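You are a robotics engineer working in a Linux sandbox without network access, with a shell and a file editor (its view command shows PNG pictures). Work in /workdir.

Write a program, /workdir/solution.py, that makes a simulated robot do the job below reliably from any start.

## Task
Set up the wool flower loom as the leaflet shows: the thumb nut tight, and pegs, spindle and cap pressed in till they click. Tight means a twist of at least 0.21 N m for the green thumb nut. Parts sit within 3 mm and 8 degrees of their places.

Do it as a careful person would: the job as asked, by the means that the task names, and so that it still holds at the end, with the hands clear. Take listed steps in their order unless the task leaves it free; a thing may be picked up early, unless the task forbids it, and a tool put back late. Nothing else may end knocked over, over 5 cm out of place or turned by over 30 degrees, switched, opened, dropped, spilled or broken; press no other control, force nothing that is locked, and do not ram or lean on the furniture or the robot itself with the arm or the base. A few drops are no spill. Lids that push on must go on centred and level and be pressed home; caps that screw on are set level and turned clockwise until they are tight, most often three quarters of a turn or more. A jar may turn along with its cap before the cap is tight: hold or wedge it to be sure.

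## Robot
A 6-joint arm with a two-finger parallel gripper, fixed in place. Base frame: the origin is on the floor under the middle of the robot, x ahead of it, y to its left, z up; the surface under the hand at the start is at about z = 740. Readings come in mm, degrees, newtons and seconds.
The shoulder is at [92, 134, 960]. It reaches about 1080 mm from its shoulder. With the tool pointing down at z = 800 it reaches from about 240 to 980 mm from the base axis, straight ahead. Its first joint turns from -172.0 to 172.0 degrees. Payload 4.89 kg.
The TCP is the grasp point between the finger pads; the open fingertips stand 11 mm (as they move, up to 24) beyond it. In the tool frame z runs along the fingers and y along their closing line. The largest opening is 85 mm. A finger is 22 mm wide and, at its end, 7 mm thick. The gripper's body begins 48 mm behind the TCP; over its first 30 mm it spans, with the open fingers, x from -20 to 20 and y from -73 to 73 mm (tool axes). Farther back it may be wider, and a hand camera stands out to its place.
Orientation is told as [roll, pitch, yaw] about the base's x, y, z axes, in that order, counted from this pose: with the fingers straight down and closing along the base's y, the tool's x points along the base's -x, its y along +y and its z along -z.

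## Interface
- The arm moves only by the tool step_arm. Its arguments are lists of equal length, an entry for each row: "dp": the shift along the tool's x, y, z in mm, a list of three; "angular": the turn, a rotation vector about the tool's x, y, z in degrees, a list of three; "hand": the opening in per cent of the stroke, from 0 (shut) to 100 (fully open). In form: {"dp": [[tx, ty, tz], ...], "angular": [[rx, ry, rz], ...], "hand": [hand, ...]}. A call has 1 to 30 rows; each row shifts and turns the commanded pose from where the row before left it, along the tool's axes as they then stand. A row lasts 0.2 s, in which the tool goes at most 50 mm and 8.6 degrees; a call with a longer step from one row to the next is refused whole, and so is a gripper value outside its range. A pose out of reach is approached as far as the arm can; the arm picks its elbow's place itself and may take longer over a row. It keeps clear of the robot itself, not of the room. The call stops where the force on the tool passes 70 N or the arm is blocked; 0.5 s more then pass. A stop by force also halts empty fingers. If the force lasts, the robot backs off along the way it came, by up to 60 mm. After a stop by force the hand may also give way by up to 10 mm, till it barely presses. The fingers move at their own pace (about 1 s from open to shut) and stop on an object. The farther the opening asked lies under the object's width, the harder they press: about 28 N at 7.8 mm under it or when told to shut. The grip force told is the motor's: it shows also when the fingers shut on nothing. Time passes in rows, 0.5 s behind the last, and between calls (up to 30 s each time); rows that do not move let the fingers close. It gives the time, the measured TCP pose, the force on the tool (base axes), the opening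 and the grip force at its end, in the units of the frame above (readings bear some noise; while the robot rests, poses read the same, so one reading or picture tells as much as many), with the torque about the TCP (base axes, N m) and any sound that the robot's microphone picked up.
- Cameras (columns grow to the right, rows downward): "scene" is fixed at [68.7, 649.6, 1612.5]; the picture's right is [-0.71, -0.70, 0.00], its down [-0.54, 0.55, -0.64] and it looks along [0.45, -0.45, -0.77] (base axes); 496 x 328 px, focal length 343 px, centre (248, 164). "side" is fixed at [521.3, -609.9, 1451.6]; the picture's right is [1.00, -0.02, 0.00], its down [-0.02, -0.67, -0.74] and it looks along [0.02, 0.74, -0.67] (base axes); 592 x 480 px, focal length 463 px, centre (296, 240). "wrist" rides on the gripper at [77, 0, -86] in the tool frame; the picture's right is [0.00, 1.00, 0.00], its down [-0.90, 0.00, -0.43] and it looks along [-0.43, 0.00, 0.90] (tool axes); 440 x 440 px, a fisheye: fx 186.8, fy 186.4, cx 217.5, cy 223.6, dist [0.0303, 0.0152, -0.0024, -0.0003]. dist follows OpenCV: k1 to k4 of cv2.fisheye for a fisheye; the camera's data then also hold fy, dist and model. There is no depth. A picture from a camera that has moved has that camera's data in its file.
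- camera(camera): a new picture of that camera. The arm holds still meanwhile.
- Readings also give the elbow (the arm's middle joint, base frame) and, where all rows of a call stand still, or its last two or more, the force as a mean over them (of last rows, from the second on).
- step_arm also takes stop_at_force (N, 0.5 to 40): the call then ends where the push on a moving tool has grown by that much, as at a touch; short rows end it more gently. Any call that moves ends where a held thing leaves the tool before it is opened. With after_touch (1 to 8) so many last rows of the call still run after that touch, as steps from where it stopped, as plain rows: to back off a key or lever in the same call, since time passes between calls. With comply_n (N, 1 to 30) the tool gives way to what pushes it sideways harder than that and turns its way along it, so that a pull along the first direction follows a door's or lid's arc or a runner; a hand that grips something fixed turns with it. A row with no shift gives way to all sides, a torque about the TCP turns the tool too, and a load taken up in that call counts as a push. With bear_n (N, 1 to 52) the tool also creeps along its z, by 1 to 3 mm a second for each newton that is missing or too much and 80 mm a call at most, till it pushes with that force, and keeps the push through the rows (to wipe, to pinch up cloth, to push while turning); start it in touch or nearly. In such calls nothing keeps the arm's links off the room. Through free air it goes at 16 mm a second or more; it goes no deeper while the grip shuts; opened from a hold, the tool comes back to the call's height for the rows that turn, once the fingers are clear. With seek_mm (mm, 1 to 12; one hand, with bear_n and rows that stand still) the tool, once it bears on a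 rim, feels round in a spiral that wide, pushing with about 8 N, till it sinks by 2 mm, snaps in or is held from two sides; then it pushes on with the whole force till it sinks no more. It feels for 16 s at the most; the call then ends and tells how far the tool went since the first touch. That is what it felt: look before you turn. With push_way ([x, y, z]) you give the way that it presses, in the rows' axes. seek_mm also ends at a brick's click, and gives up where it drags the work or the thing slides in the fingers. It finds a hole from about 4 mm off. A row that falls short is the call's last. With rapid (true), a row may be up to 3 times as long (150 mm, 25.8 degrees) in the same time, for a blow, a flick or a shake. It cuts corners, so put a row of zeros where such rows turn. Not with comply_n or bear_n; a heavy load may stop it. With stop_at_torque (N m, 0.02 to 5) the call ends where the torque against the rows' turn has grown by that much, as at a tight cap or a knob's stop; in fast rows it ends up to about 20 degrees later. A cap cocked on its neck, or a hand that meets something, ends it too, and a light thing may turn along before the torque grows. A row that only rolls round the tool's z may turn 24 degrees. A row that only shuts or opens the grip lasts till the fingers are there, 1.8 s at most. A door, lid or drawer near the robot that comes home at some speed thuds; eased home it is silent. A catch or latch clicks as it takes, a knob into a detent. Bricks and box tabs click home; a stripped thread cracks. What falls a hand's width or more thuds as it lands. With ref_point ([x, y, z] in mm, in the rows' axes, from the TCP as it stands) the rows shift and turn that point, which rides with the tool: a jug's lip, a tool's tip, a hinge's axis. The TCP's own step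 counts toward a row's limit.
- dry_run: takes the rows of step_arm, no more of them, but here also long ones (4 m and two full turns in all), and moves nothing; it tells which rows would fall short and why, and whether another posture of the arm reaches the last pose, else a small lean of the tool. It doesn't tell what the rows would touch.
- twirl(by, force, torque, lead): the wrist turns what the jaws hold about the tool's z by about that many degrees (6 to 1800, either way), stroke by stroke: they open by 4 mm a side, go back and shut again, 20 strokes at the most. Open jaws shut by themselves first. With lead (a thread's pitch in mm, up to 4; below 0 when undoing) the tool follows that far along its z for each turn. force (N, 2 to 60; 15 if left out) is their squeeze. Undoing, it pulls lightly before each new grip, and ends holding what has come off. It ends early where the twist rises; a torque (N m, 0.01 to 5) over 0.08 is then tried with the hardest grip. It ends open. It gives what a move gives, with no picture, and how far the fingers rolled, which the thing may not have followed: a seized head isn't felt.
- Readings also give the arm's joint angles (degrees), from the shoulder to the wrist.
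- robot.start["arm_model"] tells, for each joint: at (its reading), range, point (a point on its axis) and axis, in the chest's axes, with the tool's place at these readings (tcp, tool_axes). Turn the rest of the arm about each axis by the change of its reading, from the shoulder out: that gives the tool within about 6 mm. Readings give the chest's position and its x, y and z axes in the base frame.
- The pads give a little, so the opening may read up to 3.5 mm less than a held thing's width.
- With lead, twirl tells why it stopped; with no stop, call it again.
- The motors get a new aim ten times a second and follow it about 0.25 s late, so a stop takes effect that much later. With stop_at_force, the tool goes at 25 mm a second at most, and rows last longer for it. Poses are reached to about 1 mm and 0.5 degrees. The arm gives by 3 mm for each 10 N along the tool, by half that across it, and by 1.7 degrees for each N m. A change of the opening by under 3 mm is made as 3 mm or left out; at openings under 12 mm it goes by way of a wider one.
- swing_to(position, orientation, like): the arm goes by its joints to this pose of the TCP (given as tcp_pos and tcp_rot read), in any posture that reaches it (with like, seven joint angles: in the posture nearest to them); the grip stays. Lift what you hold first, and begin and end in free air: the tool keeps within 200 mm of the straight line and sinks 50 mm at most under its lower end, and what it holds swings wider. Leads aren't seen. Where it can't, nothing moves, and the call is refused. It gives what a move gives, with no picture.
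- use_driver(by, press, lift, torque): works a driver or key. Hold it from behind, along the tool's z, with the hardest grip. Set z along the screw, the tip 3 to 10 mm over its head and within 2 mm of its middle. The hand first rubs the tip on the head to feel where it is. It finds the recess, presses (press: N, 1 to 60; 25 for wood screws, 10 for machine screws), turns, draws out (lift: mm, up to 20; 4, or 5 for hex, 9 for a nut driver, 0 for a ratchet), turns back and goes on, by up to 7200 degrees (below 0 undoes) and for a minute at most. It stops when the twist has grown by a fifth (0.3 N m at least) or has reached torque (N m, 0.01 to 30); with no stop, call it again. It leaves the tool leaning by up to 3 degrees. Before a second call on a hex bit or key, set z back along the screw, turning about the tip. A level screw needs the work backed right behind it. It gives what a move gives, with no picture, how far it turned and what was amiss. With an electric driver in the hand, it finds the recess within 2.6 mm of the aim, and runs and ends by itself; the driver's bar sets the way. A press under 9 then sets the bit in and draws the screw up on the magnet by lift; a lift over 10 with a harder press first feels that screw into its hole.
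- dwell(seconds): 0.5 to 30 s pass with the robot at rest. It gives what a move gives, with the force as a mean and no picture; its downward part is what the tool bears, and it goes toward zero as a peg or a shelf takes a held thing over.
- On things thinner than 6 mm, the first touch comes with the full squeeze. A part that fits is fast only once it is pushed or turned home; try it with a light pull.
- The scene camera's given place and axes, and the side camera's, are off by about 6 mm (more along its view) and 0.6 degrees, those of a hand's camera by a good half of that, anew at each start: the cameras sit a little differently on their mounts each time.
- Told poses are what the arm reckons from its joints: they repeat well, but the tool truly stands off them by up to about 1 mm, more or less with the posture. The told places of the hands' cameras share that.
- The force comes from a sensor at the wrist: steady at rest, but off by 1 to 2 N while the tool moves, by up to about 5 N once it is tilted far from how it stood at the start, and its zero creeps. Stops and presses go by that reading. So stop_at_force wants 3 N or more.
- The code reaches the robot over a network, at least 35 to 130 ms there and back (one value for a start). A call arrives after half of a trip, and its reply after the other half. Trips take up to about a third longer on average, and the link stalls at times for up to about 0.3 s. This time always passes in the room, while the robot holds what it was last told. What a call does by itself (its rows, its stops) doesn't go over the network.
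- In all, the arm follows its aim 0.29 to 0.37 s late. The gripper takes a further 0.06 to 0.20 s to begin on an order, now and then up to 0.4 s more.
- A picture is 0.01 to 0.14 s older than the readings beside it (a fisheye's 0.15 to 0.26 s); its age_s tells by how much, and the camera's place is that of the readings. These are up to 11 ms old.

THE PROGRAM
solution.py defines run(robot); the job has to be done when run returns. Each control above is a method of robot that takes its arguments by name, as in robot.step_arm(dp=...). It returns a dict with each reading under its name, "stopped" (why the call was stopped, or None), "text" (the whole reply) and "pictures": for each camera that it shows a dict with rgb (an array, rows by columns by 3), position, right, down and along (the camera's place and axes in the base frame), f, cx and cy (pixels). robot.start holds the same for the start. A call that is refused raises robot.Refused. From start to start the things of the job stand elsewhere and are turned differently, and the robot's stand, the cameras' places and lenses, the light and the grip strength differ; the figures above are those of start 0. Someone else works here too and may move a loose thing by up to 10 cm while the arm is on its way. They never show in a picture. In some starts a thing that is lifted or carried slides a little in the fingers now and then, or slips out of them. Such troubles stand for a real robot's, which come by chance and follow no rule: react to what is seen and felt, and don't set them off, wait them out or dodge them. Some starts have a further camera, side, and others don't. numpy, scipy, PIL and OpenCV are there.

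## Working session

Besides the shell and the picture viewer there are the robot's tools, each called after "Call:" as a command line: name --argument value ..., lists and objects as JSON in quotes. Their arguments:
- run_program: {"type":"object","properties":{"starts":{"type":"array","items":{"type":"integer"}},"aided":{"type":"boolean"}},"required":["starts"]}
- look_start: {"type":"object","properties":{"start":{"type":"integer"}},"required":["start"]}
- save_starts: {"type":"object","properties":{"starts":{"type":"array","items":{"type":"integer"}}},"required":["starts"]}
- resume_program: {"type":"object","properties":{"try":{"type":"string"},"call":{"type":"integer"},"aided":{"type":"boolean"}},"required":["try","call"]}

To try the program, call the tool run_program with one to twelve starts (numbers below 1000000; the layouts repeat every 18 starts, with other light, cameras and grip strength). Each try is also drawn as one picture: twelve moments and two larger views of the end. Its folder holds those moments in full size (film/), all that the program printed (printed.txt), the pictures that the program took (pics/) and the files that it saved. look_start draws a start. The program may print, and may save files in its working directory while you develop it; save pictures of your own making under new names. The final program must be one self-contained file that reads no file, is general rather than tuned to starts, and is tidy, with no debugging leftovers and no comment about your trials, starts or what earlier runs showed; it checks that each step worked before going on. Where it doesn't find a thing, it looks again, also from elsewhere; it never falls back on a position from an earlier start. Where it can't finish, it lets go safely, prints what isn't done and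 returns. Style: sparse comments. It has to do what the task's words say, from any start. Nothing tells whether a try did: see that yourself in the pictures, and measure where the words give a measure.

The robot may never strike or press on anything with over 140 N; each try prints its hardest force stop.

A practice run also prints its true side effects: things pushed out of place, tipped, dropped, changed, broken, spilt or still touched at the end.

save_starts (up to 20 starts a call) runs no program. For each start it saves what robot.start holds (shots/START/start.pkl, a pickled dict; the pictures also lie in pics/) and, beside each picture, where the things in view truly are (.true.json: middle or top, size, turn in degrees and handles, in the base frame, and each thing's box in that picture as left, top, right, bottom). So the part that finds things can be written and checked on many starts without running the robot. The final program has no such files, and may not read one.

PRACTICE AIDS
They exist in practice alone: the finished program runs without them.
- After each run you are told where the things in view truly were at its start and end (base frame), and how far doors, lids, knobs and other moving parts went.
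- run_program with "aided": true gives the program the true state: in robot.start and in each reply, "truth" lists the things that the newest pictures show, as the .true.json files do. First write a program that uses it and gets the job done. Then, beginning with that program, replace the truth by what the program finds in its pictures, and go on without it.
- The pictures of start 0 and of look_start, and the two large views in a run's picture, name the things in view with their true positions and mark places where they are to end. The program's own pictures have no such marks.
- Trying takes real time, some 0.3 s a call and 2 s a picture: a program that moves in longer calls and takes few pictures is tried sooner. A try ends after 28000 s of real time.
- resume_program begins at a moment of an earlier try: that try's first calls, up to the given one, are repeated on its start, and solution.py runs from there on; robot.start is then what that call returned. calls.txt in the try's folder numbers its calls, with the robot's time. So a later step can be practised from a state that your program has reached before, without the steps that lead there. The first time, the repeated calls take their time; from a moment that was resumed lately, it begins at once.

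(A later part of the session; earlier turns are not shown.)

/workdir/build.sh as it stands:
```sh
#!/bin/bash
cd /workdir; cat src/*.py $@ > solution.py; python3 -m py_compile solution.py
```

```bash
cd /workdir && ls && wc -l src/* && cat dr.sh && cat x5.py
```

```text
__pycache__
base0.py
build.sh
cal_off.py
dbg.py
dr.sh
dv.py
ed.py
lg.sh
lib.py
pics
rep.sh
res.sh
rng.sh
runs
shots
sm.sh
solution.py
src
start0
t1.py
t2.py
t3.py
t4.py
t5.py
t6.py
tr.py
v
vis.py
x1.py
x2.py
x3.py
x4.py
x5.py
   59 src/a_geo.py
  165 src/b_shapes.py
  295 src/c_vision.py
  157 src/d_arm.py
  285 src/e_room.py
  146 src/f_eye.py
  164 src/f_find.py
  322 src/g_hand.py
  225 src/h_job.py
   15 src/i_run.py
 1833 total
#!/bin/bash
# dr.sh run state "todo list"
cd /workdir; cp x5.py x4.py; cat >> x4.py <<F
def run(robot):
    try: trial(restore(Job,Spy(robot),'/workdir/runs/$1/$2.state'),$3)
    except Exception: log('CRASH',traceback.format_exc()[-900:])
F
./build.sh dbg.py x4.py; grep "STATE $2 " runs/$1/log.txt

def drop(w,kind,where,tilt,height,yaw=None):
    log('===== DROP',kind,where,tilt,height)
    w.fetch(kind,lambda p,g:True)
    where=on_board(w.room.base,where)
    lean=np.clip(upright_lean(w.held)+tilt,-60,45)
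    for yaw in bearing(where)+np.array([0,60,-60,120,-120]):
      for up in (0,20,40):
        pose=w.arm.kin.unwound(pose_with(w.held.at(w.held.length/2),at_height(where,w.room.table+height+up),yaw,lean))
        if w.fits(pose,70,w.room.relief(),8,8): break
      else: continue
      break
    w.travel(pose,air=5); w.arm.fingers(w.arm.opening+22); w.recover()
def trial(w,todo):
    for t in todo:
        why=attempt(w,lambda:drop(w,*t))
        if why: log('FAILED',why); break
    else:
        why=attempt(w,lambda:(w.fetch(todo[-1][0],lambda p,g:True),None)[1]); log('LAST',why)
    keep(w,'end')
```

```bash
cd /workdir && cat src/a_geo.py src/b_shapes.py src/c_vision.py
```

```text
"""Sets up the wool flower loom: disc, nut, yellow pegs, orange pegs, spindle, bobbin, cap, guide."""
from functools import lru_cache, partial
from itertools import product

import cv2
import numpy as np
from scipy import ndimage
from scipy.optimize import least_squares
from scipy.spatial.transform import Rotation

UP = np.array([0.0, 0.0, 1.0])


class Failed(Exception):
    """A step could not be done."""


class Missed(Failed):
    """A part was not where the hand went for it."""


def unit(v):
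    v = np.asarray(v, float)
    return v / np.linalg.norm(v, axis=-1, keepdims=True)


def turn(axis, degrees):
    return Rotation.from_rotvec(unit(axis) * np.radians(degrees)).as_matrix()


def heading(degrees):
    return np.array([np.cos(np.radians(degrees)), np.sin(np.radians(degrees)), 0.0])


def bearing(v):
    return float(np.degrees(np.arctan2(v[1], v[0])))


def wrap(degrees, period=360.0):
    return (degrees + period / 2) % period - period / 2


def at_height(p, z):
    return np.array([p[0], p[1], z], float)


def apart(p, q):
    return float(np.hypot(p[0] - q[0], p[1] - q[1]))


def tool_axes(yaw, lean=0.0):
    """Tool axes as columns. The camera is on the side opposite to yaw; lean > 0 lowers that side."""
    return turn(UP, yaw) @ turn([0, 1, 0], -lean) @ np.diag([-1.0, 1.0, -1.0])


def angle_between(R, Q):
    return float(np.degrees(Rotation.from_matrix(R.T @ Q).magnitude()))


# Shapes are lists of convex pieces, each an array of points. Lengths are in mm.

def peg_profile(length):
    return [(0, 2.5), (1, 3.5), (11, 3.5), (11, 6), (length - 9, 6), (length - 6, 8), (length - 3, 8), (length, 5)]


# Round parts: (distance from the lower end, radius).
PROFILE = {
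    'yellow': peg_profile(41),
    'orange': peg_profile(57),
    'spindle': [(0, 3), (1, 4), (11.5, 4), (11.5, 13), (17.5, 13), (17.5, 5), (86, 5), (88, 3.5)],
    'nut': [(0, 14.6), (14.5, 14.6), (16, 13.3)],
    'cap': [(0, 11), (2, 12.5), (9, 13), (13, 12), (17, 8.5), (20, 3)],
    'bobbin': [(0, 24), (5, 24), (5, 22), (55, 22), (55, 24), (60, 24)],
    'disc': [(0, 68), (14, 68), (14, 17), (30, 17)],
}
PEGS = ('yellow', 'orange')
# A lying part: the slope of its axis in degrees, and the height of the axis at the lower end.
LYING = {'yellow': (4.76, 5.07), 'orange': (2.86, 5.44), 'spindle': (-6.66, 14.94)}
BASE_SIZE = (160, 290, 22)
BLOCK_SIZE = (126, 170, 20)
# Places on the boards; y runs along the long side.
BOLT, GUIDE_HOLE, SPINDLE_HOLE = (0, 55), (-45, -55), (25, -105)
BOLT_HEIGHT = 46
INDEX_RADIUS, INDEX_ANGLE = 30, -67.5
BLOCK_HOLES = [(x, y) for x in (-42, 0) for y in (-63, -21, 21, 63)] + [(42, 42)]
BLOCK_GUIDE = (42, -42)
DISC_THICK, GUIDE_LENGTH, GUIDE_IN_BLOCK = 14, 69, 8
# The disc's peg holes: colour, radius and angle from the index hole.
RINGS = [('orange', 58, a - 22.5) if a % 90 == 0 else ('yellow', 47, a - 22.5) for a in range(0, 360, 45)]
LEAFLET_WIDTH, LEAFLET_DEPTH, LEAFLET_HEIGHT = 420, 195, 265


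def circle(middle, axis, radius, count=24):
    u = unit(np.cross(axis, UP if abs(axis[2]) < 0.9 else [1, 0, 0]))
    t = np.linspace(0, 2 * np.pi, count, endpoint=False)[:, None]
    return middle + radius * (np.cos(t) * u + np.sin(t) * np.cross(axis, u))


def turned(kind, foot, axis=UP):
    rim = circle(np.zeros(3), axis, 1.0, 32)
    rims = [(s, foot + s * axis + r * rim) for s, r in PROFILE[kind]]
    return [np.vstack([a, b]) for (s, a), (t, b) in zip(rims, rims[1:]) if t > s]


def box(x, y, z):
    return np.array([[i, j, k] for i in x for j in y for k in z], float)


def on_board(pose, xy, z=0.0):
    """A point given in the frame pose = (x, y, z, yaw)."""
    return np.asarray(pose[:3], float) + turn(UP, pose[3]) @ [xy[0], xy[1], z]


def spot_of_holes(base):
    return on_board(base, np.mean([GUIDE_HOLE, SPINDLE_HOLE], 0))


def board(pose, size):
    """A board whose top has its middle at pose."""
    corners = box((-size[0] / 2, size[0] / 2), (-size[1] / 2, size[1] / 2), (-size[2], 0))
    return [corners @ turn(UP, pose[3]).T + pose[:3]]


def guide_shape(foot, axis, across):
    """The yarn guide; across is the direction through its eye."""
    frame = np.array([across, np.cross(axis, across), axis])
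    t = np.radians(np.arange(0, 361, 30))
    eye = [[[x, r * np.cos(a), 56 + r * np.sin(a)] for x in (-5, 5) for r in (6.5, 13.2) for a in pair]
           for pair in zip(t, t[1:])]
    return [np.array(p) @ frame + foot for p in [box((-5, 5), (-5, 5), (0, 46))] + eye]


class Part:
    """A part's lower end and axis; across points to the disc's index hole, or through the guide's eye."""

    def __init__(self, kind, foot, axis=UP, across=(1.0, 0.0, 0.0)):
        self.kind = kind
        self.foot, self.axis, self.across = (np.array(v, float) for v in (foot, axis, across))
        self.length = GUIDE_LENGTH if kind == 'guide' else PROFILE[kind][-1][0]

    def at(self, along):
        return self.foot + along * self.axis

    def shape(self):
        if self.kind == 'guide':
            return guide_shape(self.foot, self.axis, self.across)
        return turned(self.kind, self.foot, self.axis)

    def surface(self):
        """Points all over the part."""
        if self.kind == 'guide':
            return np.vstack([skin(piece, 2) for piece in self.shape()])
        along, radius = np.array(PROFILE[self.kind], float).T
        between = np.arange(0.5, self.length, 1.5)
        rims = zip(np.append(along, between), np.append(radius, np.interp(between, along, radius)))
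        return np.vstack([circle(self.at(s), self.axis, r) for s, r in rims])

    def moved(self, shift, rotation=np.eye(3), about=0.0):
        """Shifted, and turned about a point on its axis."""
        axis = rotation @ self.axis
        return Part(self.kind, self.at(about) + shift - about * axis, axis, rotation @ self.across)

    def flipped(self):
        return Part(self.kind, self.at(self.length), -self.axis, self.across)

    def slope(self):
        return float(np.degrees(np.arcsin(np.clip(self.axis[2], -1, 1))))

    def in_tool(self, pose):
        return Part(self.kind, pose.local(self.foot), self.axis @ pose.R, self.across @ pose.R)

    def in_room(self, pose):
        return Part(self.kind, pose.world(self.foot), pose.R @ self.axis, pose.R @ self.across)

    def ring(self, radius, angle):
        """A place on the disc's face."""
        return self.at(DISC_THICK) + radius * turn(self.axis, angle) @ self.across


def lying(kind, x, y, yaw, floor):
    """A part that lies on a level surface with its middle at x, y and points its head along yaw."""
    slope, height = LYING[kind]
    axis = heading(yaw) * np.cos(np.radians(slope)) + UP * np.sin(np.radians(slope))
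    foot = at_height([x, y] - axis[:2] * PROFILE[kind][-1][0] / 2, floor + height)
    return Part(kind, foot, axis, heading(yaw + 90))


def tip_reach(opening):
    """How far the fingertips stand beyond the TCP."""
    return float(np.interp(opening, [0, 14, 24, 34, 51, 64, 75, 85], [23.9, 24.2, 23.8, 22.9, 20.8, 17.7, 14.5, 10.8]))


def finger_pieces(opening):
    tip, y = tip_reach(opening), opening / 2
    return [box((-w, w), (side * a, side * b), z) for side in (1, -1)
            for w, a, b, z in ((11, y, y + 7, (tip - 38, tip)), (7.5, y + 7, y + 13.5, (tip - 38, tip - 6)))]


def body_pieces(opening):
    tip, y = tip_reach(opening), opening / 2
    pieces = []
    for side in (1, -1):
        for w, low, high in ((19.5, (y, y + 14, tip - 38), (5, 20, -80)),
                             (14, (y + 12, y + 29, tip - 42), (45, 62 + opening / 8, -64 - opening / 4))):
            pieces.append(np.array([[x, side * v, z] for x in (-w, w) for k in (0, 1)
                                    for v, z in ((high[k], high[2]), (low[k], low[2]))]))
    return pieces + [box((-20, 20), (-42, 42), (-100, -49))]


WRIST_PIECES = [box((-39, 39), (-39, 39), (-285, -100)), box((63, 99), (-17, 17), (-119, -83)),
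                box((39, 63), (-10, 10), (-130, -106)), box((-58, -39), (-22, 22), (-123, -85))]
CAMERA = np.array([77.0, 0.0, -86.0])


def skin(piece, spacing):
    """Points on the faces of an eight-cornered piece."""
    c = piece.reshape(2, 2, 2, 3)
    steps = [np.linspace(0, 1, int(np.linalg.norm(np.diff(c, axis=i), axis=-1).max() / spacing) + 2) for i in range(3)]
    grid = np.stack(np.meshgrid(*steps, indexing='ij'), -1).reshape(-1, 3)
    grid = grid[((grid == 0) | (grid == 1)).any(1)]
    u, v, w = (np.stack([1 - g, g], 1) for g in grid.T)
    return np.einsum('ni,nj,nk,ijkd->nd', u, v, w, c)


# Colours as (log R/G, log G/B), counted from the colour of the table.
COLOURS = {'table': (0, 0), 'wood': (0.38, 0.1), 'grey': (0.2, -0.18), 'orange': (0.82, 0.55), 'yellow': (0.35, 1.0),
           'red': (1.2, -0.12), 'green': (-0.5, 0.48), 'blue': (-0.22, -0.76)}
COLOUR_OF = {'yellow': 'yellow', 'orange': 'orange', 'spindle': 'wood', 'nut': 'green', 'cap': 'red', 'guide': 'blue'}


def blur(image, sigma):
    return cv2.GaussianBlur(image, (0, 0), sigma)


def disk(radius):
    r = int(np.ceil(radius))
    return (np.hypot(*np.mgrid[-r:r + 1, -r:r + 1]) <= radius + 1e-6).astype(np.uint8)


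def grow(image, radius):
    return cv2.dilate(np.asarray(image, np.float32), disk(radius))


class View:
    """A picture of the fisheye on the wrist; mount corrects the camera's told place."""

    def __init__(self, picture, mount, tool, opening, table_colour=None):
        self.picture, self.tool, self.opening = picture, tool, opening
        self.focal = np.array([picture['f'], picture['fy']], float)
        self.middle = np.array([picture['cx'], picture['cy']], float)
        self.place(mount)
        self.rgb = np.asarray(picture['rgb'], np.float32)
        logs = np.log(blur(self.rgb, 0.6) + 6)
        self.light = self.rgb.mean(2)
        self.chroma = np.dstack([logs[..., 0] - logs[..., 1], logs[..., 1] - logs[..., 2]])
        self.clear = self.unhidden()
        self.table_colour = self.find_table_colour() if table_colour is None else table_colour
        self.shares = {}

    def place(self, mount):
        axes = np.array([self.picture[k] for k in ('right', 'down', 'along')], float)
        self.eye = np.asarray(self.picture['position'], float) + mount[:3] @ axes
        self.axes = Rotation.from_rotvec(np.radians(mount[3:6])).as_matrix() @ axes

    def project(self, points):
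        q = (np.asarray(points, float) - self.eye) @ self.axes.T
        r = np.hypot(q[..., 0], q[..., 1]) + 1e-9
        t = np.minimum(np.arctan2(r, q[..., 2]), 1.6)
        k, s = self.picture['dist'], t * t
        scale = t * (1 + s * (k[0] + s * (k[1] + s * (k[2] + s * k[3])))) / r
        return self.middle + self.focal * q[..., :2] * scale[..., None]

    def unhidden(self):
        """1 where the picture shows the room, 0 on the hand and outside the lens's circle."""
        hand = np.zeros(self.light.shape, np.uint8)
        for piece in finger_pieces(self.opening) + body_pieces(self.opening) + WRIST_PIECES[:1]:
            pixels = self.project(self.tool.world(skin(piece, 15)))
            cv2.fillConvexPoly(hand, cv2.convexHull(np.round(pixels).astype(np.int32)), 1)
        rows, cols = np.indices(hand.shape)
        inside = np.hypot(cols - self.middle[0], rows - self.middle[1]) < 0.46 * hand.shape[0]
        return (inside & (grow(hand, 3) == 0)).astype(np.float32)

    def find_table_colour(self):
        a, b = self.chroma[..., 0], self.chroma[..., 1]
        lit = (self.clear > 0) & (self.light > 30)
        green = lit & (b - a > 0.5 * (np.percentile((b - a)[lit], 80) + 0.1))
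        if green.sum() < 2000:
            raise Failed('the table is not in view')
        return np.median(self.chroma[green], 0)

    def share(self, colour):
        """How surely each pixel has this colour, from 0 to 1."""
        if colour not in self.shares:
            own, c = np.array(COLOURS[colour]), self.chroma - self.table_colour
            ways = [(np.array(other), own - other) for name, other in COLOURS.items() if name != colour]
            lead = np.min([(c - other) @ way / (way @ way) for other, way in ways], 0)
            self.shares[colour] = np.clip(0.5 + 1.8 * (lead - 0.5), 0, 1).astype(np.float32)
        return self.shares[colour]


class Patch:
    """A flat grid in space onto which a view is mapped. If level, rows run along x and columns along y."""

    def __init__(self, view, middle, half, step, level=True):
        self.view, self.step = view, step
        middle = np.asarray(middle, float)
        self.normal = UP if level else unit(view.eye - middle)
        u = np.array([1.0, 0, 0]) if level else unit(np.cross(view.axes[0], self.normal))
        self.axes = np.array([u, np.cross(self.normal, u)])
        count = np.round(np.broadcast_to(half, 2) / step).astype(int)
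        self.origin = middle - step * count @ self.axes
        self.shape = tuple(2 * count + 1)
        self.points = self.point(np.moveaxis(np.indices(self.shape), 0, -1))
        self.pixels = view.project(self.points).astype(np.float32)
        self.clear = self.take(view.clear)

    def point(self, cell):
        return self.origin + self.step * np.asarray(cell, float) @ self.axes

    def take(self, image):
        return cv2.remap(image, self.pixels[..., 0], self.pixels[..., 1], cv2.INTER_LINEAR)

    def share(self, colour):
        return self.take(self.view.share(colour))

    def draw(self, pieces, fine=1):
        """The outline of a shape as the view's camera sees it."""
        canvas = np.zeros((self.shape[0] * fine, self.shape[1] * fine), np.uint8)
        eye = self.view.eye
        depth = (eye - self.origin) @ self.normal
        for piece in pieces:
            d = piece - eye
            q = eye + d * (depth / np.maximum(-d @ self.normal, 0.05 * depth))[:, None]
            cells = ((q - self.origin) @ self.axes.T / self.step + 0.5) * fine - 0.5
            hull = cv2.convexHull(np.round(cells[:, ::-1] * 16).astype(np.int32))
            cv2.fillConvexPoly(canvas, hull, 255, cv2.LINE_8, 4)
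        return cv2.resize(canvas, self.shape[::-1], interpolation=cv2.INTER_AREA).astype(np.float32) / 255


def match_map(outline, seen, weight, rim=3):
    """For each shift of an outline: how well it is filled with the colour, less how much lies round it."""
    band = grow(outline, rim + 1) - grow(outline, 1)
    rows, cols = np.nonzero(band + outline)
    middle = np.array(outline.shape) // 2
    r, c = np.abs(rows - middle[0]).max(), np.abs(cols - middle[1]).max()
    cut = np.s_[middle[0] - r:middle[0] + r + 1, middle[1] - c:middle[1] + c + 1]

    def mean(image, kernel):
        return cv2.filter2D(image, -1, kernel[cut] / kernel.sum(), borderType=cv2.BORDER_CONSTANT)

    return mean(weight * (2 * seen - 1), outline) - 0.6 * mean(weight * seen, band)


def best_match(patch, shape, yaws, seen, weight, allowed=True):
    """Best (score, x, y, yaw) for shape(x, y, yaw) on a level patch."""
    middle = patch.point(np.array(patch.shape) // 2)
    best = (-1.0, middle[0], middle[1], 0.0)
    for yaw in yaws:
        score = match_map(patch.draw(shape(middle[0], middle[1], yaw), 2), seen, weight)
        score = np.where(allowed, score, -1)
        cell = np.unravel_index(np.argmax(score), score.shape)
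        best = max(best, (float(score[cell]), *patch.point(cell)[:2], float(yaw)))
    return best


def fit_outline(sights, shape, start, steps, stiffness=0.02):
    """Fits shape(*x) to sights = [(patch, seen, weight)]. Returns x and the share of the outline that agrees."""
    x, steps = np.array(start, float), np.asarray(steps, float)
    for sigma, rounds in ((3.0, 3), (1.3, 4)):
        def misfit(values):
            pieces = shape(*values)
            return np.concatenate([blur(w * (p.draw(pieces, 3) - seen), sigma).ravel() for p, seen, w in sights])

        for _ in range(rounds):
            J = np.array([(misfit(x + d) - misfit(x - d)) / 2 for d in np.diag(steps)], float)
            pull = stiffness * (x - start) / steps
            change = np.clip(np.linalg.solve(J @ J.T + stiffness * np.eye(len(x)), -J @ misfit(x) - pull), -4, 4)
            x += change * steps
            if np.abs(change).max() < 0.08:
                break
    drawn = [(p.draw(shape(*x), 3), seen, w) for p, seen, w in sights]
    return x, sum((d * w * (seen > 0.5)).sum() for d, seen, w in drawn) / (sum((d * w).sum() for d, _, w in drawn) + 20)


def overlap(sights, pieces):
    drawn = [(patch.draw(pieces, 2), seen, weight) for patch, seen, weight in sights]
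    return sum((w * np.minimum(d, s)).sum() for d, s, w in drawn) / (sum((w * np.maximum(d, s)).sum() for d, s, w in drawn) + 1)


def fit_pose(sights, kind, middle):
    """The pose, any way up, in which a part near middle fills its outlines best; and how well."""
    length = Part(kind, middle).length
    heights = np.linspace(-0.99, 0.99, 130)
    axes = [z * UP + np.sqrt(1 - z * z) * heading(137.5 * i) for i, z in enumerate(heights)]
    guesses = []
    for axis, roll in product(axes, (0, 45, 90, 135) if kind == 'guide' else (0,)):
        part = Part(kind, middle - length / 2 * axis, axis, turn(axis, roll) @ unit(np.cross(axis, UP)))
        maps = [match_map(patch.draw(part.shape()), seen, weight) for patch, seen, weight in sights]
        guesses.append((sum(m[len(m) // 2 - 9:len(m) // 2 + 10, len(m) // 2 - 9:len(m) // 2 + 10].max() for m in maps), part))
    starts = []
    for _, part in sorted(guesses, key=lambda guess: -guess[0]):
        if len(starts) < 5 and all(part.axis @ other.axis < 0.8 for other in starts):
            starts.append(part)
    fits = []
    for start in starts + [starts[0].flipped()]:
        def posed(*x):
            return start.moved(x[:3], Rotation.from_rotvec(np.radians(x[3:])).as_matrix(), length / 2)

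        for _ in range(2):
            start = posed(*fit_outline(sights, lambda *x: posed(*x).shape(), np.zeros(6), [0.8] * 3 + [100 / length] * 3)[0])
        fits.append((overlap(sights, start.shape()), start))
    log('poses', [(round(float(s), 3), p.axis.round(2).tolist()) for s, p in fits])
    return max(fits, key=lambda fit: fit[0])[::-1]


def dark_spot(view, near, radius, search):
    """The middle of a hole in a light surface, or None."""
    patch = Patch(view, near, search + radius + 5, 0.4)
    light = patch.take(view.light)
    off = np.linalg.norm(patch.points - near, axis=-1)
    spot = patch.point(np.unravel_index(np.argmin(np.where(off < search, blur(light, radius * 1.2), 1e9)), off.shape))
    for _ in range(3):
        off = np.linalg.norm(patch.points - spot, axis=-1)
        round_it = (off > radius + 1.5) & (off < radius + 4)
        ground, darkest = np.median(light[round_it]), light[off < radius].min()
        if darkest > 0.5 * ground or patch.clear[off < radius + 3].min() < 1 \
                or np.percentile(light[round_it], 5) < 0.6 * ground:
            return None
        weight = np.clip(2 * (ground - light) / (ground - darkest) - 0.5, 0, 1) * (off < radius + 2)
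        spot = np.tensordot(weight, patch.points, 2) / weight.sum()
    return spot


def colour_spot(view, colour, ground, near, radius, hole=0.0):
    """The middle of a round mark on a ground of another colour, or None."""
    patch = Patch(view, near, radius + 9, 0.4)
    way = np.subtract(COLOURS[colour], COLOURS[ground])
    tint = patch.take(((view.chroma - view.table_colour - COLOURS[ground]) @ way / (way @ way)).astype(np.float32))
    spot = np.asarray(near, float)
    for _ in range(5):
        off = np.linalg.norm(patch.points - spot, axis=-1)
        mark = (off > hole) & (off < radius - 1.2)
        low, high = np.median(tint[(off > radius + 1.5) & (off < radius + 4)]), np.percentile(tint[mark], 75)
        if high - low < 0.2 or patch.clear[off < radius + 1].min() < 0.5:
            return None
        seen = np.clip(2 * (tint - low) / (high - low) - 0.5, 0, 1)
        weight = np.maximum(seen, off < hole) * (off < radius + 3)
        spot = np.tensordot(weight, patch.points, 2) / weight.sum()
        if apart(spot, near) > 7:
            return None
    return spot if np.percentile(seen[mark], 10) > 0.4 else None


def fit_rings(view, disc, slack):
    """The disc's pose from its coloured rings; slack is how far it may be off in x, y, z and about them."""
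    def posed(x):
        return disc.moved(x[:3], Rotation.from_rotvec(np.radians(x[3:])).as_matrix(), DISC_THICK)

    def misfit(x):
        errors = [(view.project(posed(x).ring(radius, angle)) - pixel) / 0.3 for radius, angle, pixel in marks]
        return np.concatenate(errors + [x / slack])

    x = np.zeros(6)
    for _ in range(4):
        spots = [(radius, angle, colour_spot(view, colour, 'grey', posed(x).ring(radius, angle), 9, 6))
                 for colour, radius, angle in RINGS]
        marks = [(radius, angle, view.project(spot)) for radius, angle, spot in spots if spot is not None]
        if len(marks) < 3:
            return None
        x = least_squares(misfit, x, loss='soft_l1').x
    return posed(x) if np.median(np.abs(misfit(x)[:-6])) < 2 else None


def find_disc(view, near, search, tilt=0.01):
    """Tries all turns of the ring pattern round near; the dark index hole picks one of the four that fit."""
    level = near + DISC_THICK * UP
    patch = Patch(view, level, search + 72, 1.5)
    colours = {c: patch.share(c) * patch.clear for c in ('orange', 'yellow')}
    allowed = np.linalg.norm(patch.points - level, axis=-1) <= search
    best = (0.3, None, 0)
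    for yaw in range(0, 90, 3):
        score = 0
        for colour, seen in colours.items():
            kernel = patch.draw([circle(level + r * heading(yaw + a), UP, 9) for c, r, a in RINGS if c == colour])
            score = score + cv2.filter2D(seen, -1, kernel / kernel.sum() / 2, borderType=cv2.BORDER_CONSTANT) * allowed
        if score.max() > best[0]:
            best = (score.max(), patch.point(np.unravel_index(np.argmax(score), score.shape)), yaw)
    if best[1] is None:
        return None
    disc = fit_rings(view, Part('disc', best[1] - DISC_THICK * UP, UP, heading(best[2])), [5, 5, tilt, tilt, tilt, 5])
    if disc is None:
        return None
    darkness = []
    for angle in range(0, 360, 90):
        spot = Patch(view, disc.ring(INDEX_RADIUS, angle), 4, 0.5)
        hidden = spot.draw(disc.shape()[1:]).mean() > 0.3 or spot.clear.min() < 0.5
        light = spot.take(view.light)
        darkness.append(0 if hidden else 1 - np.percentile(light, 25) / np.percentile(patch.take(view.light), 90))
    order = np.argsort(darkness)
    if darkness[order[-1]] < darkness[order[-2]] + 0.15 or darkness[order[-1]] < 0.6:
        return None
    return disc.moved(0, turn(disc.axis, 90 * order[-1]))


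def part_share(view, kind):
    if kind == 'bobbin':
        return np.clip(view.share('wood') + view.share('orange') + view.share('red'), 0, 1)
    return view.share(COLOUR_OF[kind])


def offset_of(view, part, hiding=()):
    """How far a part shows from where it is reckoned to be, and how well it matches there."""
    patch = Patch(view, part.at(part.length / 2), part.length / 2 + 45, 0.5, level=False)
    weight = patch.clear * (1 - patch.draw(hiding))
    score = match_map(patch.draw(part.shape(), 2), patch.take(part_share(view, part.kind)), weight)
    cells = np.moveaxis(np.indices(score.shape), 0, -1) - np.array(score.shape) // 2
    off = np.linalg.norm(cells, axis=-1) * patch.step
    best = np.unravel_index(np.argmax(np.where(off < 25, score - 0.012 * off, -9)), score.shape)
    return cells[best] * patch.step, score[best]
```

```bash
cd /workdir && cat src/d_arm.py src/e_room.py
```

```text
class Pose:
    """A place of the TCP with the closing line level."""

    def __init__(self, p, yaw, lean=0.0, R=None):
        self.p, self.yaw, self.lean = np.array(p, float), float(yaw), float(lean)
        self.R = tool_axes(yaw, lean) if R is None else R

    def shifted(self, by):
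        return Pose(self.p + by, self.yaw, self.lean)

    def lifted(self, z):
        return Pose(at_height(self.p, z), self.yaw, self.lean)

    def towards(self, other, share):
        return Pose(*(a + share * (b - a) for a, b in ((self.p, other.p), (self.yaw, other.yaw), (self.lean, other.lean))))

    def world(self, local):
        return np.asarray(local, float) @ self.R.T + self.p

    def local(self, point):
        return (np.asarray(point, float) - self.p) @ self.R


def pose_with(local, point, yaw, lean=0.0):
    """The pose that brings a point of the tool to a point of the room."""
    return Pose(point - tool_axes(yaw, lean) @ local, yaw, lean)


class Kinematics:
    def __init__(self, start):
        model = start['arm_model']
        point, axis = np.array(model['point']), np.array(model['axis'])
        side = axis[1]

        def span(a, b):
            return np.linalg.norm(np.cross(b - a, side))

        self.shoulder = np.array(start['chest position']) + at_height(point[0], point[1][2])
        centre = point[6] - axis[6] * ((point[6] - point[5]) @ axis[6])
        self.offset = (centre - point[0]) @ side
        self.upper, self.fore, self.wrist = span(point[1], point[3]), span(point[3], point[4]), span(point[5], centre)
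        self.hand = np.linalg.norm(np.array(model['tcp']) - centre)

    def pan(self, pose):
        w = pose.p - self.hand * pose.R[:, 2] - self.shoulder
        return bearing(w) - np.degrees(np.arcsin(min(1.0, self.offset / np.hypot(w[0], w[1]))))

    def unwound(self, pose):
        """The same pose, its yaw counted so that the last joint stays in its range."""
        pan = self.pan(pose)
        return Pose(pose.p, pan + wrap(pose.yaw - pan), pose.lean)

    def solve(self, pose):
        """(degrees to spare in the joints, points on the wrist); the first is negative out of reach."""
        pan, z = self.pan(pose), pose.R[:, 2]
        out, side = heading(pan), heading(pan + 90)
        centre = pose.p - self.hand * z
        link = unit(np.cross(side, z) + 1e-9)
        elbow_end = centre + self.wrist * link
        reach = np.hypot((elbow_end - self.shoulder) @ out, elbow_end[2] - self.shoulder[2])
        cosine = (reach ** 2 - self.upper ** 2 - self.fore ** 2) / (2 * self.upper * self.fore)
        elbow = np.degrees(np.arccos(np.clip(cosine, -1, 1)))
        roll = np.degrees(np.arctan2(-link @ pose.R[:, 1], link @ pose.R[:, 0]))
        roll = pan - pose.yaw + wrap(roll - pan + pose.yaw)
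        spare = min(elbow - 18, 142 - elbow, 168 - abs(roll), 68 - np.degrees(np.arcsin(min(1.0, abs(z @ side)))))
        return spare, np.array([elbow_end - side * k for k in (-15, 60, 135, 175)] + [centre])


class Arm:
    """Moves the hand and keeps track of the pose that it was last told."""

    def __init__(self, robot):
        self.robot = robot
        self.kin = Kinematics(robot.start)
        self.hand = 100.0
        self.heard = ''
        self.read(robot.start)
        self.aim = self.pose

    def read(self, reply):
        self.reply = reply
        self.p = np.array(reply['tcp_pos'], float)
        R = Rotation.from_euler('xyz', reply['tcp_rot'], degrees=True).as_matrix() @ tool_axes(0)
        yaw = bearing(R[:, 1]) - 90
        guess = reply['joint angles'][0] - reply['joint angles'][-1]
        lean = np.degrees(np.arctan2(R[:, 2] @ heading(yaw), -R[2, 2]))
        self.pose = Pose(self.p, guess + wrap(yaw - guess), lean, R)
        self.force = np.array(reply['wrist_force'], float)
        self.opening, self.squeeze = reply['opening'], reply['finger_force']
        self.stopped = reply['stopped']
        self.heard += str(reply.get('heard') or '')
        return reply

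    def resync(self):
        self.aim = self.pose

    def follow(self, poses, **options):
        """Runs one row for each pose; False if it was stopped on the way."""
        for first in range(0, len(poses), 30):
            p, R, dp, angular = self.aim.p, self.aim.R, [], []
            for pose in poses[first:first + 30]:
                dp.append((R.T @ (pose.p - p)).tolist())
                angular.append(Rotation.from_matrix(R.T @ pose.R).as_rotvec(degrees=True).tolist())
                p, R = pose.p, pose.R
            begin = self.aim
            self.read(self.robot.step_arm(dp=dp, angular=angular, hand=[self.hand] * len(dp), **options))
            self.aim = pose
            if self.stopped or np.linalg.norm(self.p - pose.p) > 12:
                way = pose.p - begin.p
                share = (self.p - begin.p) @ way / (way @ way + 1e-9)
                self.aim = begin.towards(pose, share)
                if np.linalg.norm(self.aim.p - self.p) > 2.5 or angle_between(self.aim.R, self.pose.R) > 1.5:
                    self.resync()
                return False
        return True

    def move(self, *stations, step=40.0, turn_step=7.5, settle=0, **options):
        poses, here = [], self.aim
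        for there in stations:
            size = max(np.linalg.norm(there.p - here.p) / step,
                       np.hypot(there.yaw - here.yaw, there.lean - here.lean) / turn_step)
            count = int(np.ceil(size)) + (1 if size > 2 else 0)
            shares = np.arange(1, count + 1) / max(count, 1)
            if size > 2:
                shares = (np.arange(1, count + 1) - 0.5) / (count - 1)
                shares[-1] = 1
            poses += [here.towards(there, s) for s in shares]
            here = there
        done = self.follow(poses + [here] * max(settle, 0 if poses else 1), **options)
        if done and settle and not options:
            if np.linalg.norm(self.p - here.p) > 1.6 or angle_between(self.pose.R, here.R) > 1:
                self.resync()
                done = self.follow([here] * 3)
        return done

    def settle(self, goal):
        """Goes to a pose close by, making up for what the joints fall short."""
        self.move(goal, step=5, settle=2)
        error = goal.p - self.p
        if np.linalg.norm(error) > 0.5:
            self.follow([goal.shifted(0.7 * np.clip(error, -1.5, 1.5))] * 2)
        self.aim = self.aim.shifted(0.5 * (self.p - self.aim.p))

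    def probe(self, by, force, step=1.0):
        """Moves in a line till the force rises; True at a touch."""
        count = int(np.ceil(np.linalg.norm(by) / step))
        poses = [self.aim.shifted(np.asarray(by) * (i + 1) / count) for i in range(count)]
        return not self.follow(poses, stop_at_force=force)

    def set_opening(self, width):
        self.hand = float(np.clip(width / 0.85, 0, 100))

    def fingers(self, width):
        self.set_opening(width)
        self.follow([self.aim] * 3)


GRID_ORIGIN, GRID_SHAPE = np.array([200.0, -560.0]), (950, 1620)
# Small parts on the map: the height at which their outline lies, and their full height.
CLUTTER = {'yellow': (7, 16), 'orange': (7, 16), 'spindle': (9, 26), 'nut': (11, 17), 'cap': (10, 21)}
ROAM = 100
LABEL = {kind: i + 1 for i, kind in enumerate(CLUTTER)}


def cells_of(points):
    return np.clip(np.round(np.asarray(points)[..., :2] - GRID_ORIGIN).astype(int), 0, np.array(GRID_SHAPE) - 1)


def stamp(raster, points, value):
    hull = cv2.convexHull(np.round((points[:, 1::-1] - GRID_ORIGIN[::-1]) * 16).astype(np.int32))
    cv2.fillConvexPoly(raster, hull, float(value), cv2.LINE_8, 4)


def white_share(view):
    table = np.median(view.light[(view.share('table') > 0.9) & (view.clear > 0)])
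    return view.share('grey') * np.clip(view.light / table * 4 - 2.2, 0, 1).astype(np.float32)


def flat_disc(radius, z):
    return lambda x, y, yaw: [circle(np.array([x, y, z]), UP, radius)]


def holes_in_view(view, name, pose):
    """A board's holes that the view looks steeply into."""
    holes = [(GUIDE_HOLE, 5.8), (SPINDLE_HOLE, 4.4)] if name == 'base' else [(xy, 4.0) for xy in BLOCK_HOLES]
    holes = [(xy, radius, on_board(pose, xy)) for xy, radius in holes]
    return [h for h in holes if unit(view.eye - h[2])[2] > 0.72 and Patch(view, h[2], 8, 2).clear.min() > 0.9]


def holes_seen(view, name, pose, search):
    spots = [(xy, dark_spot(view, place, radius, search)) for xy, radius, place in holes_in_view(view, name, pose)]
    return [(xy, spot) for xy, spot in spots if spot is not None]


class Room:
    """Where things were last seen."""

    def __init__(self):
        self.table = 740.0
        self.base = self.block = self.leaflet = None
        self.big = {}
        self.fitted = []
        self.labels = np.zeros(GRID_SHAPE, np.uint8)
        self.top = None

    def boards(self):
        return [board(pose, size)[0] for pose, size in ((self.base, BASE_SIZE), (self.block, BLOCK_SIZE)) if pose is not None]

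    def solids(self, without=()):
        """All that is known by its shape."""
        pieces = [] if 'boards' in without else self.boards()
        if self.base is not None:
            for xy, radius, height in ((BOLT, 4, BOLT_HEIGHT), (BOLT + INDEX_RADIUS * heading(INDEX_ANGLE)[:2], 3, 13)):
                pieces.append(np.vstack([circle(on_board(self.base, xy, z), UP, radius) for z in (0, height)]))
        for part in list(self.big.values()) + self.fitted:
            if part.kind not in without:
                pieces += part.shape()
        return pieces

    def floor(self, place):
        """The height of the level surface at a place."""
        discs = [part.shape()[0] for part in self.fitted if part.kind == 'disc']
        tops = [piece[:, 2].max() for piece in self.boards() + discs
                if cv2.pointPolygonTest(cv2.convexHull(piece[:, :2].astype(np.float32)), (float(place[0]), float(place[1])), False) > 0]
        return max(tops, default=self.table)

    def look_alikes(self, kind):
        """Known things that show in this kind's colour."""
        if kind in ('spindle', 'bobbin'):
            return self.solids(['bobbin'] * (kind == 'bobbin')) + self.leaflet_pieces()
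        pieces = self.solids(['boards', 'disc'] + ['guide'] * (kind == 'guide')) + self.leaflet_pieces()
        for part in list(self.big.values()) + self.fitted:
            if part.kind == 'disc' and part not in self.fitted:
                pieces += part.shape()
            elif part.kind == 'disc':
                pieces += part.shape()[1:] + [circle(part.ring(r, a), UP, 10) for _, r, a in RINGS]
        return pieces

    def add(self, part):
        if part.kind in LABEL:
            self.labels[self.footprint(part.shape(), 0)] = LABEL[part.kind]
        else:
            self.big[part.kind] = part

    def remove(self, part):
        self.big.pop(part.kind, None)
        self.labels[self.footprint(part.shape(), 3)] = 0
        if part.kind not in PEGS:
            self.labels[self.labels == LABEL.get(part.kind, 0)] = 0

    def shift_up(self, by):
        self.table += by
        for pose in (self.base, self.block, self.leaflet):
            if pose is not None:
                pose[2] += by

    def leaflet_pieces(self):
        if self.leaflet is None:
            return []
        half = LEAFLET_WIDTH / 2 + 10
        steps = [box((depth - 6, LEAFLET_DEPTH), (-half, half), (0, min(2 * depth + 30, LEAFLET_HEIGHT)))
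                 for depth in range(0, 135, 15)]
        return [s @ turn(UP, self.leaflet[3]).T + self.leaflet[:3] for s in steps]

    def roaming(self):
        """The room that tall loose parts may have been moved into unseen."""
        return [np.vstack([circle(part.at(s), UP, ROAM + np.ptp(part.shape()[0][:, 0]) / 2) for s in (0, part.length)])
                for part in self.big.values()]

    def relief(self, without=(), extra=(), clutter=True):
        """Heights of all that stands on the table, less some loose parts."""
        heights = np.zeros(GRID_SHAPE, np.float32)
        gone = [part.kind for part in without if part.kind not in PEGS]
        for piece in sorted([*self.solids(gone), *self.leaflet_pieces(), *extra], key=lambda p: p[:, 2].max()):
            stamp(heights, piece, piece[:, 2].max() - self.table)
        tops = [0] + [top * (clutter and kind not in gone) for kind, (_, top) in CLUTTER.items()]
        small = np.array(tops, np.float32)[self.labels]
        for part in without:
            small[self.footprint(part.shape(), 3.5)] = 0
        return Relief(np.maximum(heights, small), self.table)

    @staticmethod
    def footprint(pieces, margin):
        mask = np.zeros(GRID_SHAPE, np.float32)
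        for piece in pieces:
            stamp(mask, piece, 1)
        return grow(mask, margin) > 0

    def spots(self, kind):
        """Places where something of this part's colour lies, the likeliest first."""
        count, _, stats, middles = cv2.connectedComponentsWithStats((self.labels == LABEL[kind]).astype(np.uint8))
        order = sorted(range(1, count), key=lambda i: -stats[i, cv2.CC_STAT_AREA])
        return [at_height(middles[i, ::-1] + GRID_ORIGIN, self.table) for i in order if stats[i, cv2.CC_STAT_AREA] > 45]

    def mosaic(self, views, image, z, hiding=()):
        """One level picture of the table from several views."""
        total = seen = 0
        for view in views:
            patch = Patch(view, [680, 250, z], (360, 720), 2.5)
            weight = patch.clear * unit(view.eye - patch.points)[..., 2] ** 8 * (1 - grow(patch.draw(hiding), 4))
            total, seen = total + weight, seen + weight * patch.take(image(view))
        return patch, (seen / (total + 1e-9)).astype(np.float32), (total > 0.002).astype(np.float32)

    def find_board(self, name, views):
        size = BASE_SIZE if name == 'base' else BLOCK_SIZE
        z = self.table + size[2]
        setattr(self, name, None)
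        patch, wood, known = self.mosaic(views, lambda v: v.share('wood'), z, self.leaflet_pieces())
        taken = grow(patch.draw([b[1::2] for b in self.boards()]), 4)
        score, x, y, yaw = best_match(patch, lambda x, y, a: board([x, y, z, a], (*size[:2], 0)),
                                      range(-90, 90, 3), wood * (1 - taken), known)
        if score > 0.45:
            setattr(self, name, np.array([x, y, z, yaw]))
            self.fit_board(name, sorted(views, key=lambda v: apart(v.eye, (x, y)))[:2])
            ways = [getattr(self, name), getattr(self, name) + [0, 0, 0, 180]]
            setattr(self, name, max(ways, key=lambda p: sum(len(holes_seen(v, name, p, 14)) for v in views)))

    def track_block(self, view):
        """Renews the loose block's pose from its holes; False if it should be in view and is not there."""
        if self.block is None:
            return True
        seen = holes_seen(view, 'block', self.block, 9)
        if len(seen) < 4:
            return len(seen) > 1 or len(holes_in_view(view, 'block', self.block)) < 6

        def misfit(x):
            return np.concatenate([(on_board([x[0], x[1], 0, x[2]], xy) - spot)[:2] for xy, spot in seen])

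        self.block[[0, 1, 3]] = least_squares(misfit, self.block[[0, 1, 3]], loss='soft_l1').x
        return True

    def read_survey(self, views):
        self.labels[:] = 0
        patch, green, known = self.mosaic(views, lambda v: v.share('table'), self.table)
        green = cv2.morphologyEx((green * known > 0.7).astype(np.uint8), cv2.MORPH_OPEN, disk(6)) > 0
        self.top = self.footprint([patch.points[green]], 0) | (False if self.top is None else self.top)
        self.find_leaflet(views)
        if self.base is None:
            self.block = None
            self.find_board('base', views)
        self.find_board('block', views)
        if self.block is not None:
            self.track_block(min(views, key=lambda v: apart(v.eye, self.block)))
        mounted = [part.kind for part in self.fitted]
        for kind, image, radius, height, least in (('disc', white_share, 66, DISC_THICK, 0.15),
                                                   ('bobbin', lambda v: part_share(v, 'bobbin'), 23, 60, 0.3),
                                                   ('guide', lambda v: v.share('blue'), 7, 68, 0.0)):
            self.big.pop(kind, None)
            if kind not in mounted:
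                patch, seen, known = self.mosaic(views, image, self.table + height, self.leaflet_pieces())
                allowed = ~self.footprint(self.leaflet_pieces() + (self.boards() if kind == 'bobbin' else []), 1)
                allowed &= ndimage.minimum_filter(self.top, 2 * radius)
                if kind == 'bobbin' and 'disc' in self.big:
                    allowed &= ~self.footprint(self.big['disc'].shape(), 1)
                score, x, y, _ = best_match(patch, flat_disc(radius, self.table + height), [0], seen, known,
                                            allowed[tuple(np.moveaxis(cells_of(patch.points), -1, 0))])
                if score > least:
                    foot = [x, y, self.table + GUIDE_IN_BLOCK * (kind == 'guide')]
                    self.big[kind] = Part(kind, foot, UP, heading(self.guide_yaw()))
        nearest = np.zeros(GRID_SHAPE, np.float32)
        for view in views:
            self.read_clutter(view, 1.25, nearest)

    def guide_yaw(self):
        return 90.0 if self.block is None else self.block[3] + 90

    def find_leaflet(self, views):
        """Finds its lower edge: a white strip with the table in front of it and at both ends."""
        patch, white, known = self.mosaic(views, white_share, self.table)
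        green = self.mosaic(views, lambda v: v.share('table'), self.table)[1]
        half, best = LEAFLET_WIDTH / 2, 2.0
        across, along = 2.5 * np.mgrid[-80:81, -100:101]
        for yaw in range(-36, 37, 2):
            c, s, _ = heading(yaw)
            depth, side = c * across + s * along, np.abs(c * along - s * across)
            zones = ((white, 0, 20, 0, half), (green, -30, -5, 0, half), (green, -5, 15, half + 8, half + 35))
            kernels = [(depth > a) & (depth < b) & (side >= low) & (side < high) for _, a, b, low, high in zones]
            score = sum(cv2.filter2D(zone[0] * known, -1, (k / k.sum()).astype(np.float32)) for zone, k in zip(zones, kernels))
            cell = np.unravel_index(np.argmax(score), score.shape)
            if score[cell] > best:
                best, self.leaflet = score[cell], np.array([*patch.point(cell), yaw])

    def fit_board(self, name, views):
        """Fits a board's outline from its last pose."""
        pose, size = getattr(self, name), BASE_SIZE if name == 'base' else BLOCK_SIZE
        other = [b for b in self.boards() if apart(b.mean(0), pose) > 1] + self.solids(['boards'])
        sights = []
        for view in views:
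            patch = Patch(view, pose[:3], np.hypot(*size[:2]) / 2 + 15, 1.5)
            parts = sum(patch.share(c) for c in ('orange', 'yellow', 'red', 'blue'))
            steep = unit(view.eye - patch.points)[..., 2] > 0.5
            weight = patch.clear * steep * (1 - np.clip(grow(patch.draw(other) + parts, 2), 0, 1))
            sights.append((patch, patch.share('wood'), weight))
        (x, y, yaw), _ = fit_outline(sights, lambda x, y, a: board([x, y, pose[2], a], size), pose[[0, 1, 3]], (1.2, 1.2, 0.8), 0.5)
        setattr(self, name, np.array([x, y, pose[2], yaw]))

    def read_clutter(self, view, cone, nearest=None):
        """Renews the map of small parts where the view looks down steeply enough."""
        radius = cone * (view.eye[2] - self.table)
        middle = np.round(view.eye[:2])
        found, sure = 0, None
        for kind, (level, _) in CLUTTER.items():
            patch = Patch(view, at_height(middle, self.table + level), radius, 1.0)
            hidden = grow(patch.draw(self.solids() + self.leaflet_pieces()), 1 + radius / 70 if kind == 'spindle' else 1) > 0
            mask = (patch.share(COLOUR_OF[kind]) > 0.5) & (patch.clear > 0.9)
            if kind == 'spindle':
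                mask = cv2.morphologyEx((mask & ~hidden & (grow(found > 0, 2) == 0)).astype(np.uint8), cv2.MORPH_OPEN, disk(2.5)) > 0
            else:
                mask &= grow(patch.draw(self.look_alikes(kind)), 1 + radius / 100) == 0
                mask = cv2.morphologyEx(mask.astype(np.uint8), cv2.MORPH_OPEN, disk(1.5)) > 0
            found = np.where(mask, LABEL[kind], found)
            sure = ~hidden & (patch.clear > 0.9) if sure is None else sure
        steep = unit(view.eye - patch.points)[..., 2]
        cells = tuple(np.moveaxis(cells_of(patch.points), -1, 0))
        renew = (sure | (found > 0)) & (steep > 1 / np.hypot(1, cone))
        if nearest is not None:
            renew &= steep > nearest[cells]
            nearest[cells] = np.where(renew, steep, nearest[cells])
        self.labels[cells] = np.where(renew & self.top[cells], found, self.labels[cells])


class Relief:
    """Heights above the table, for checking what the hand would touch."""

    def __init__(self, heights, table):
        self.table = table
        self.grown = {0: heights}

    def under(self, points, margin):
        if margin not in self.grown:
            kernel = disk(margin) if margin < 7 else np.ones((2 * margin + 1,) * 2, np.uint8)
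            self.grown[margin] = cv2.dilate(self.grown[0], kernel)
        cells = cells_of(points)
        return self.grown[margin][cells[..., 0], cells[..., 1]]

    def gap(self, points, margin, ground=True):
        """The least height of the points above what lies within margin of them."""
        under = self.under(points, margin)
        gaps = points[:, 2] - self.table - under
        return float(np.min(gaps if ground else gaps[under > 0], initial=1e3))
```

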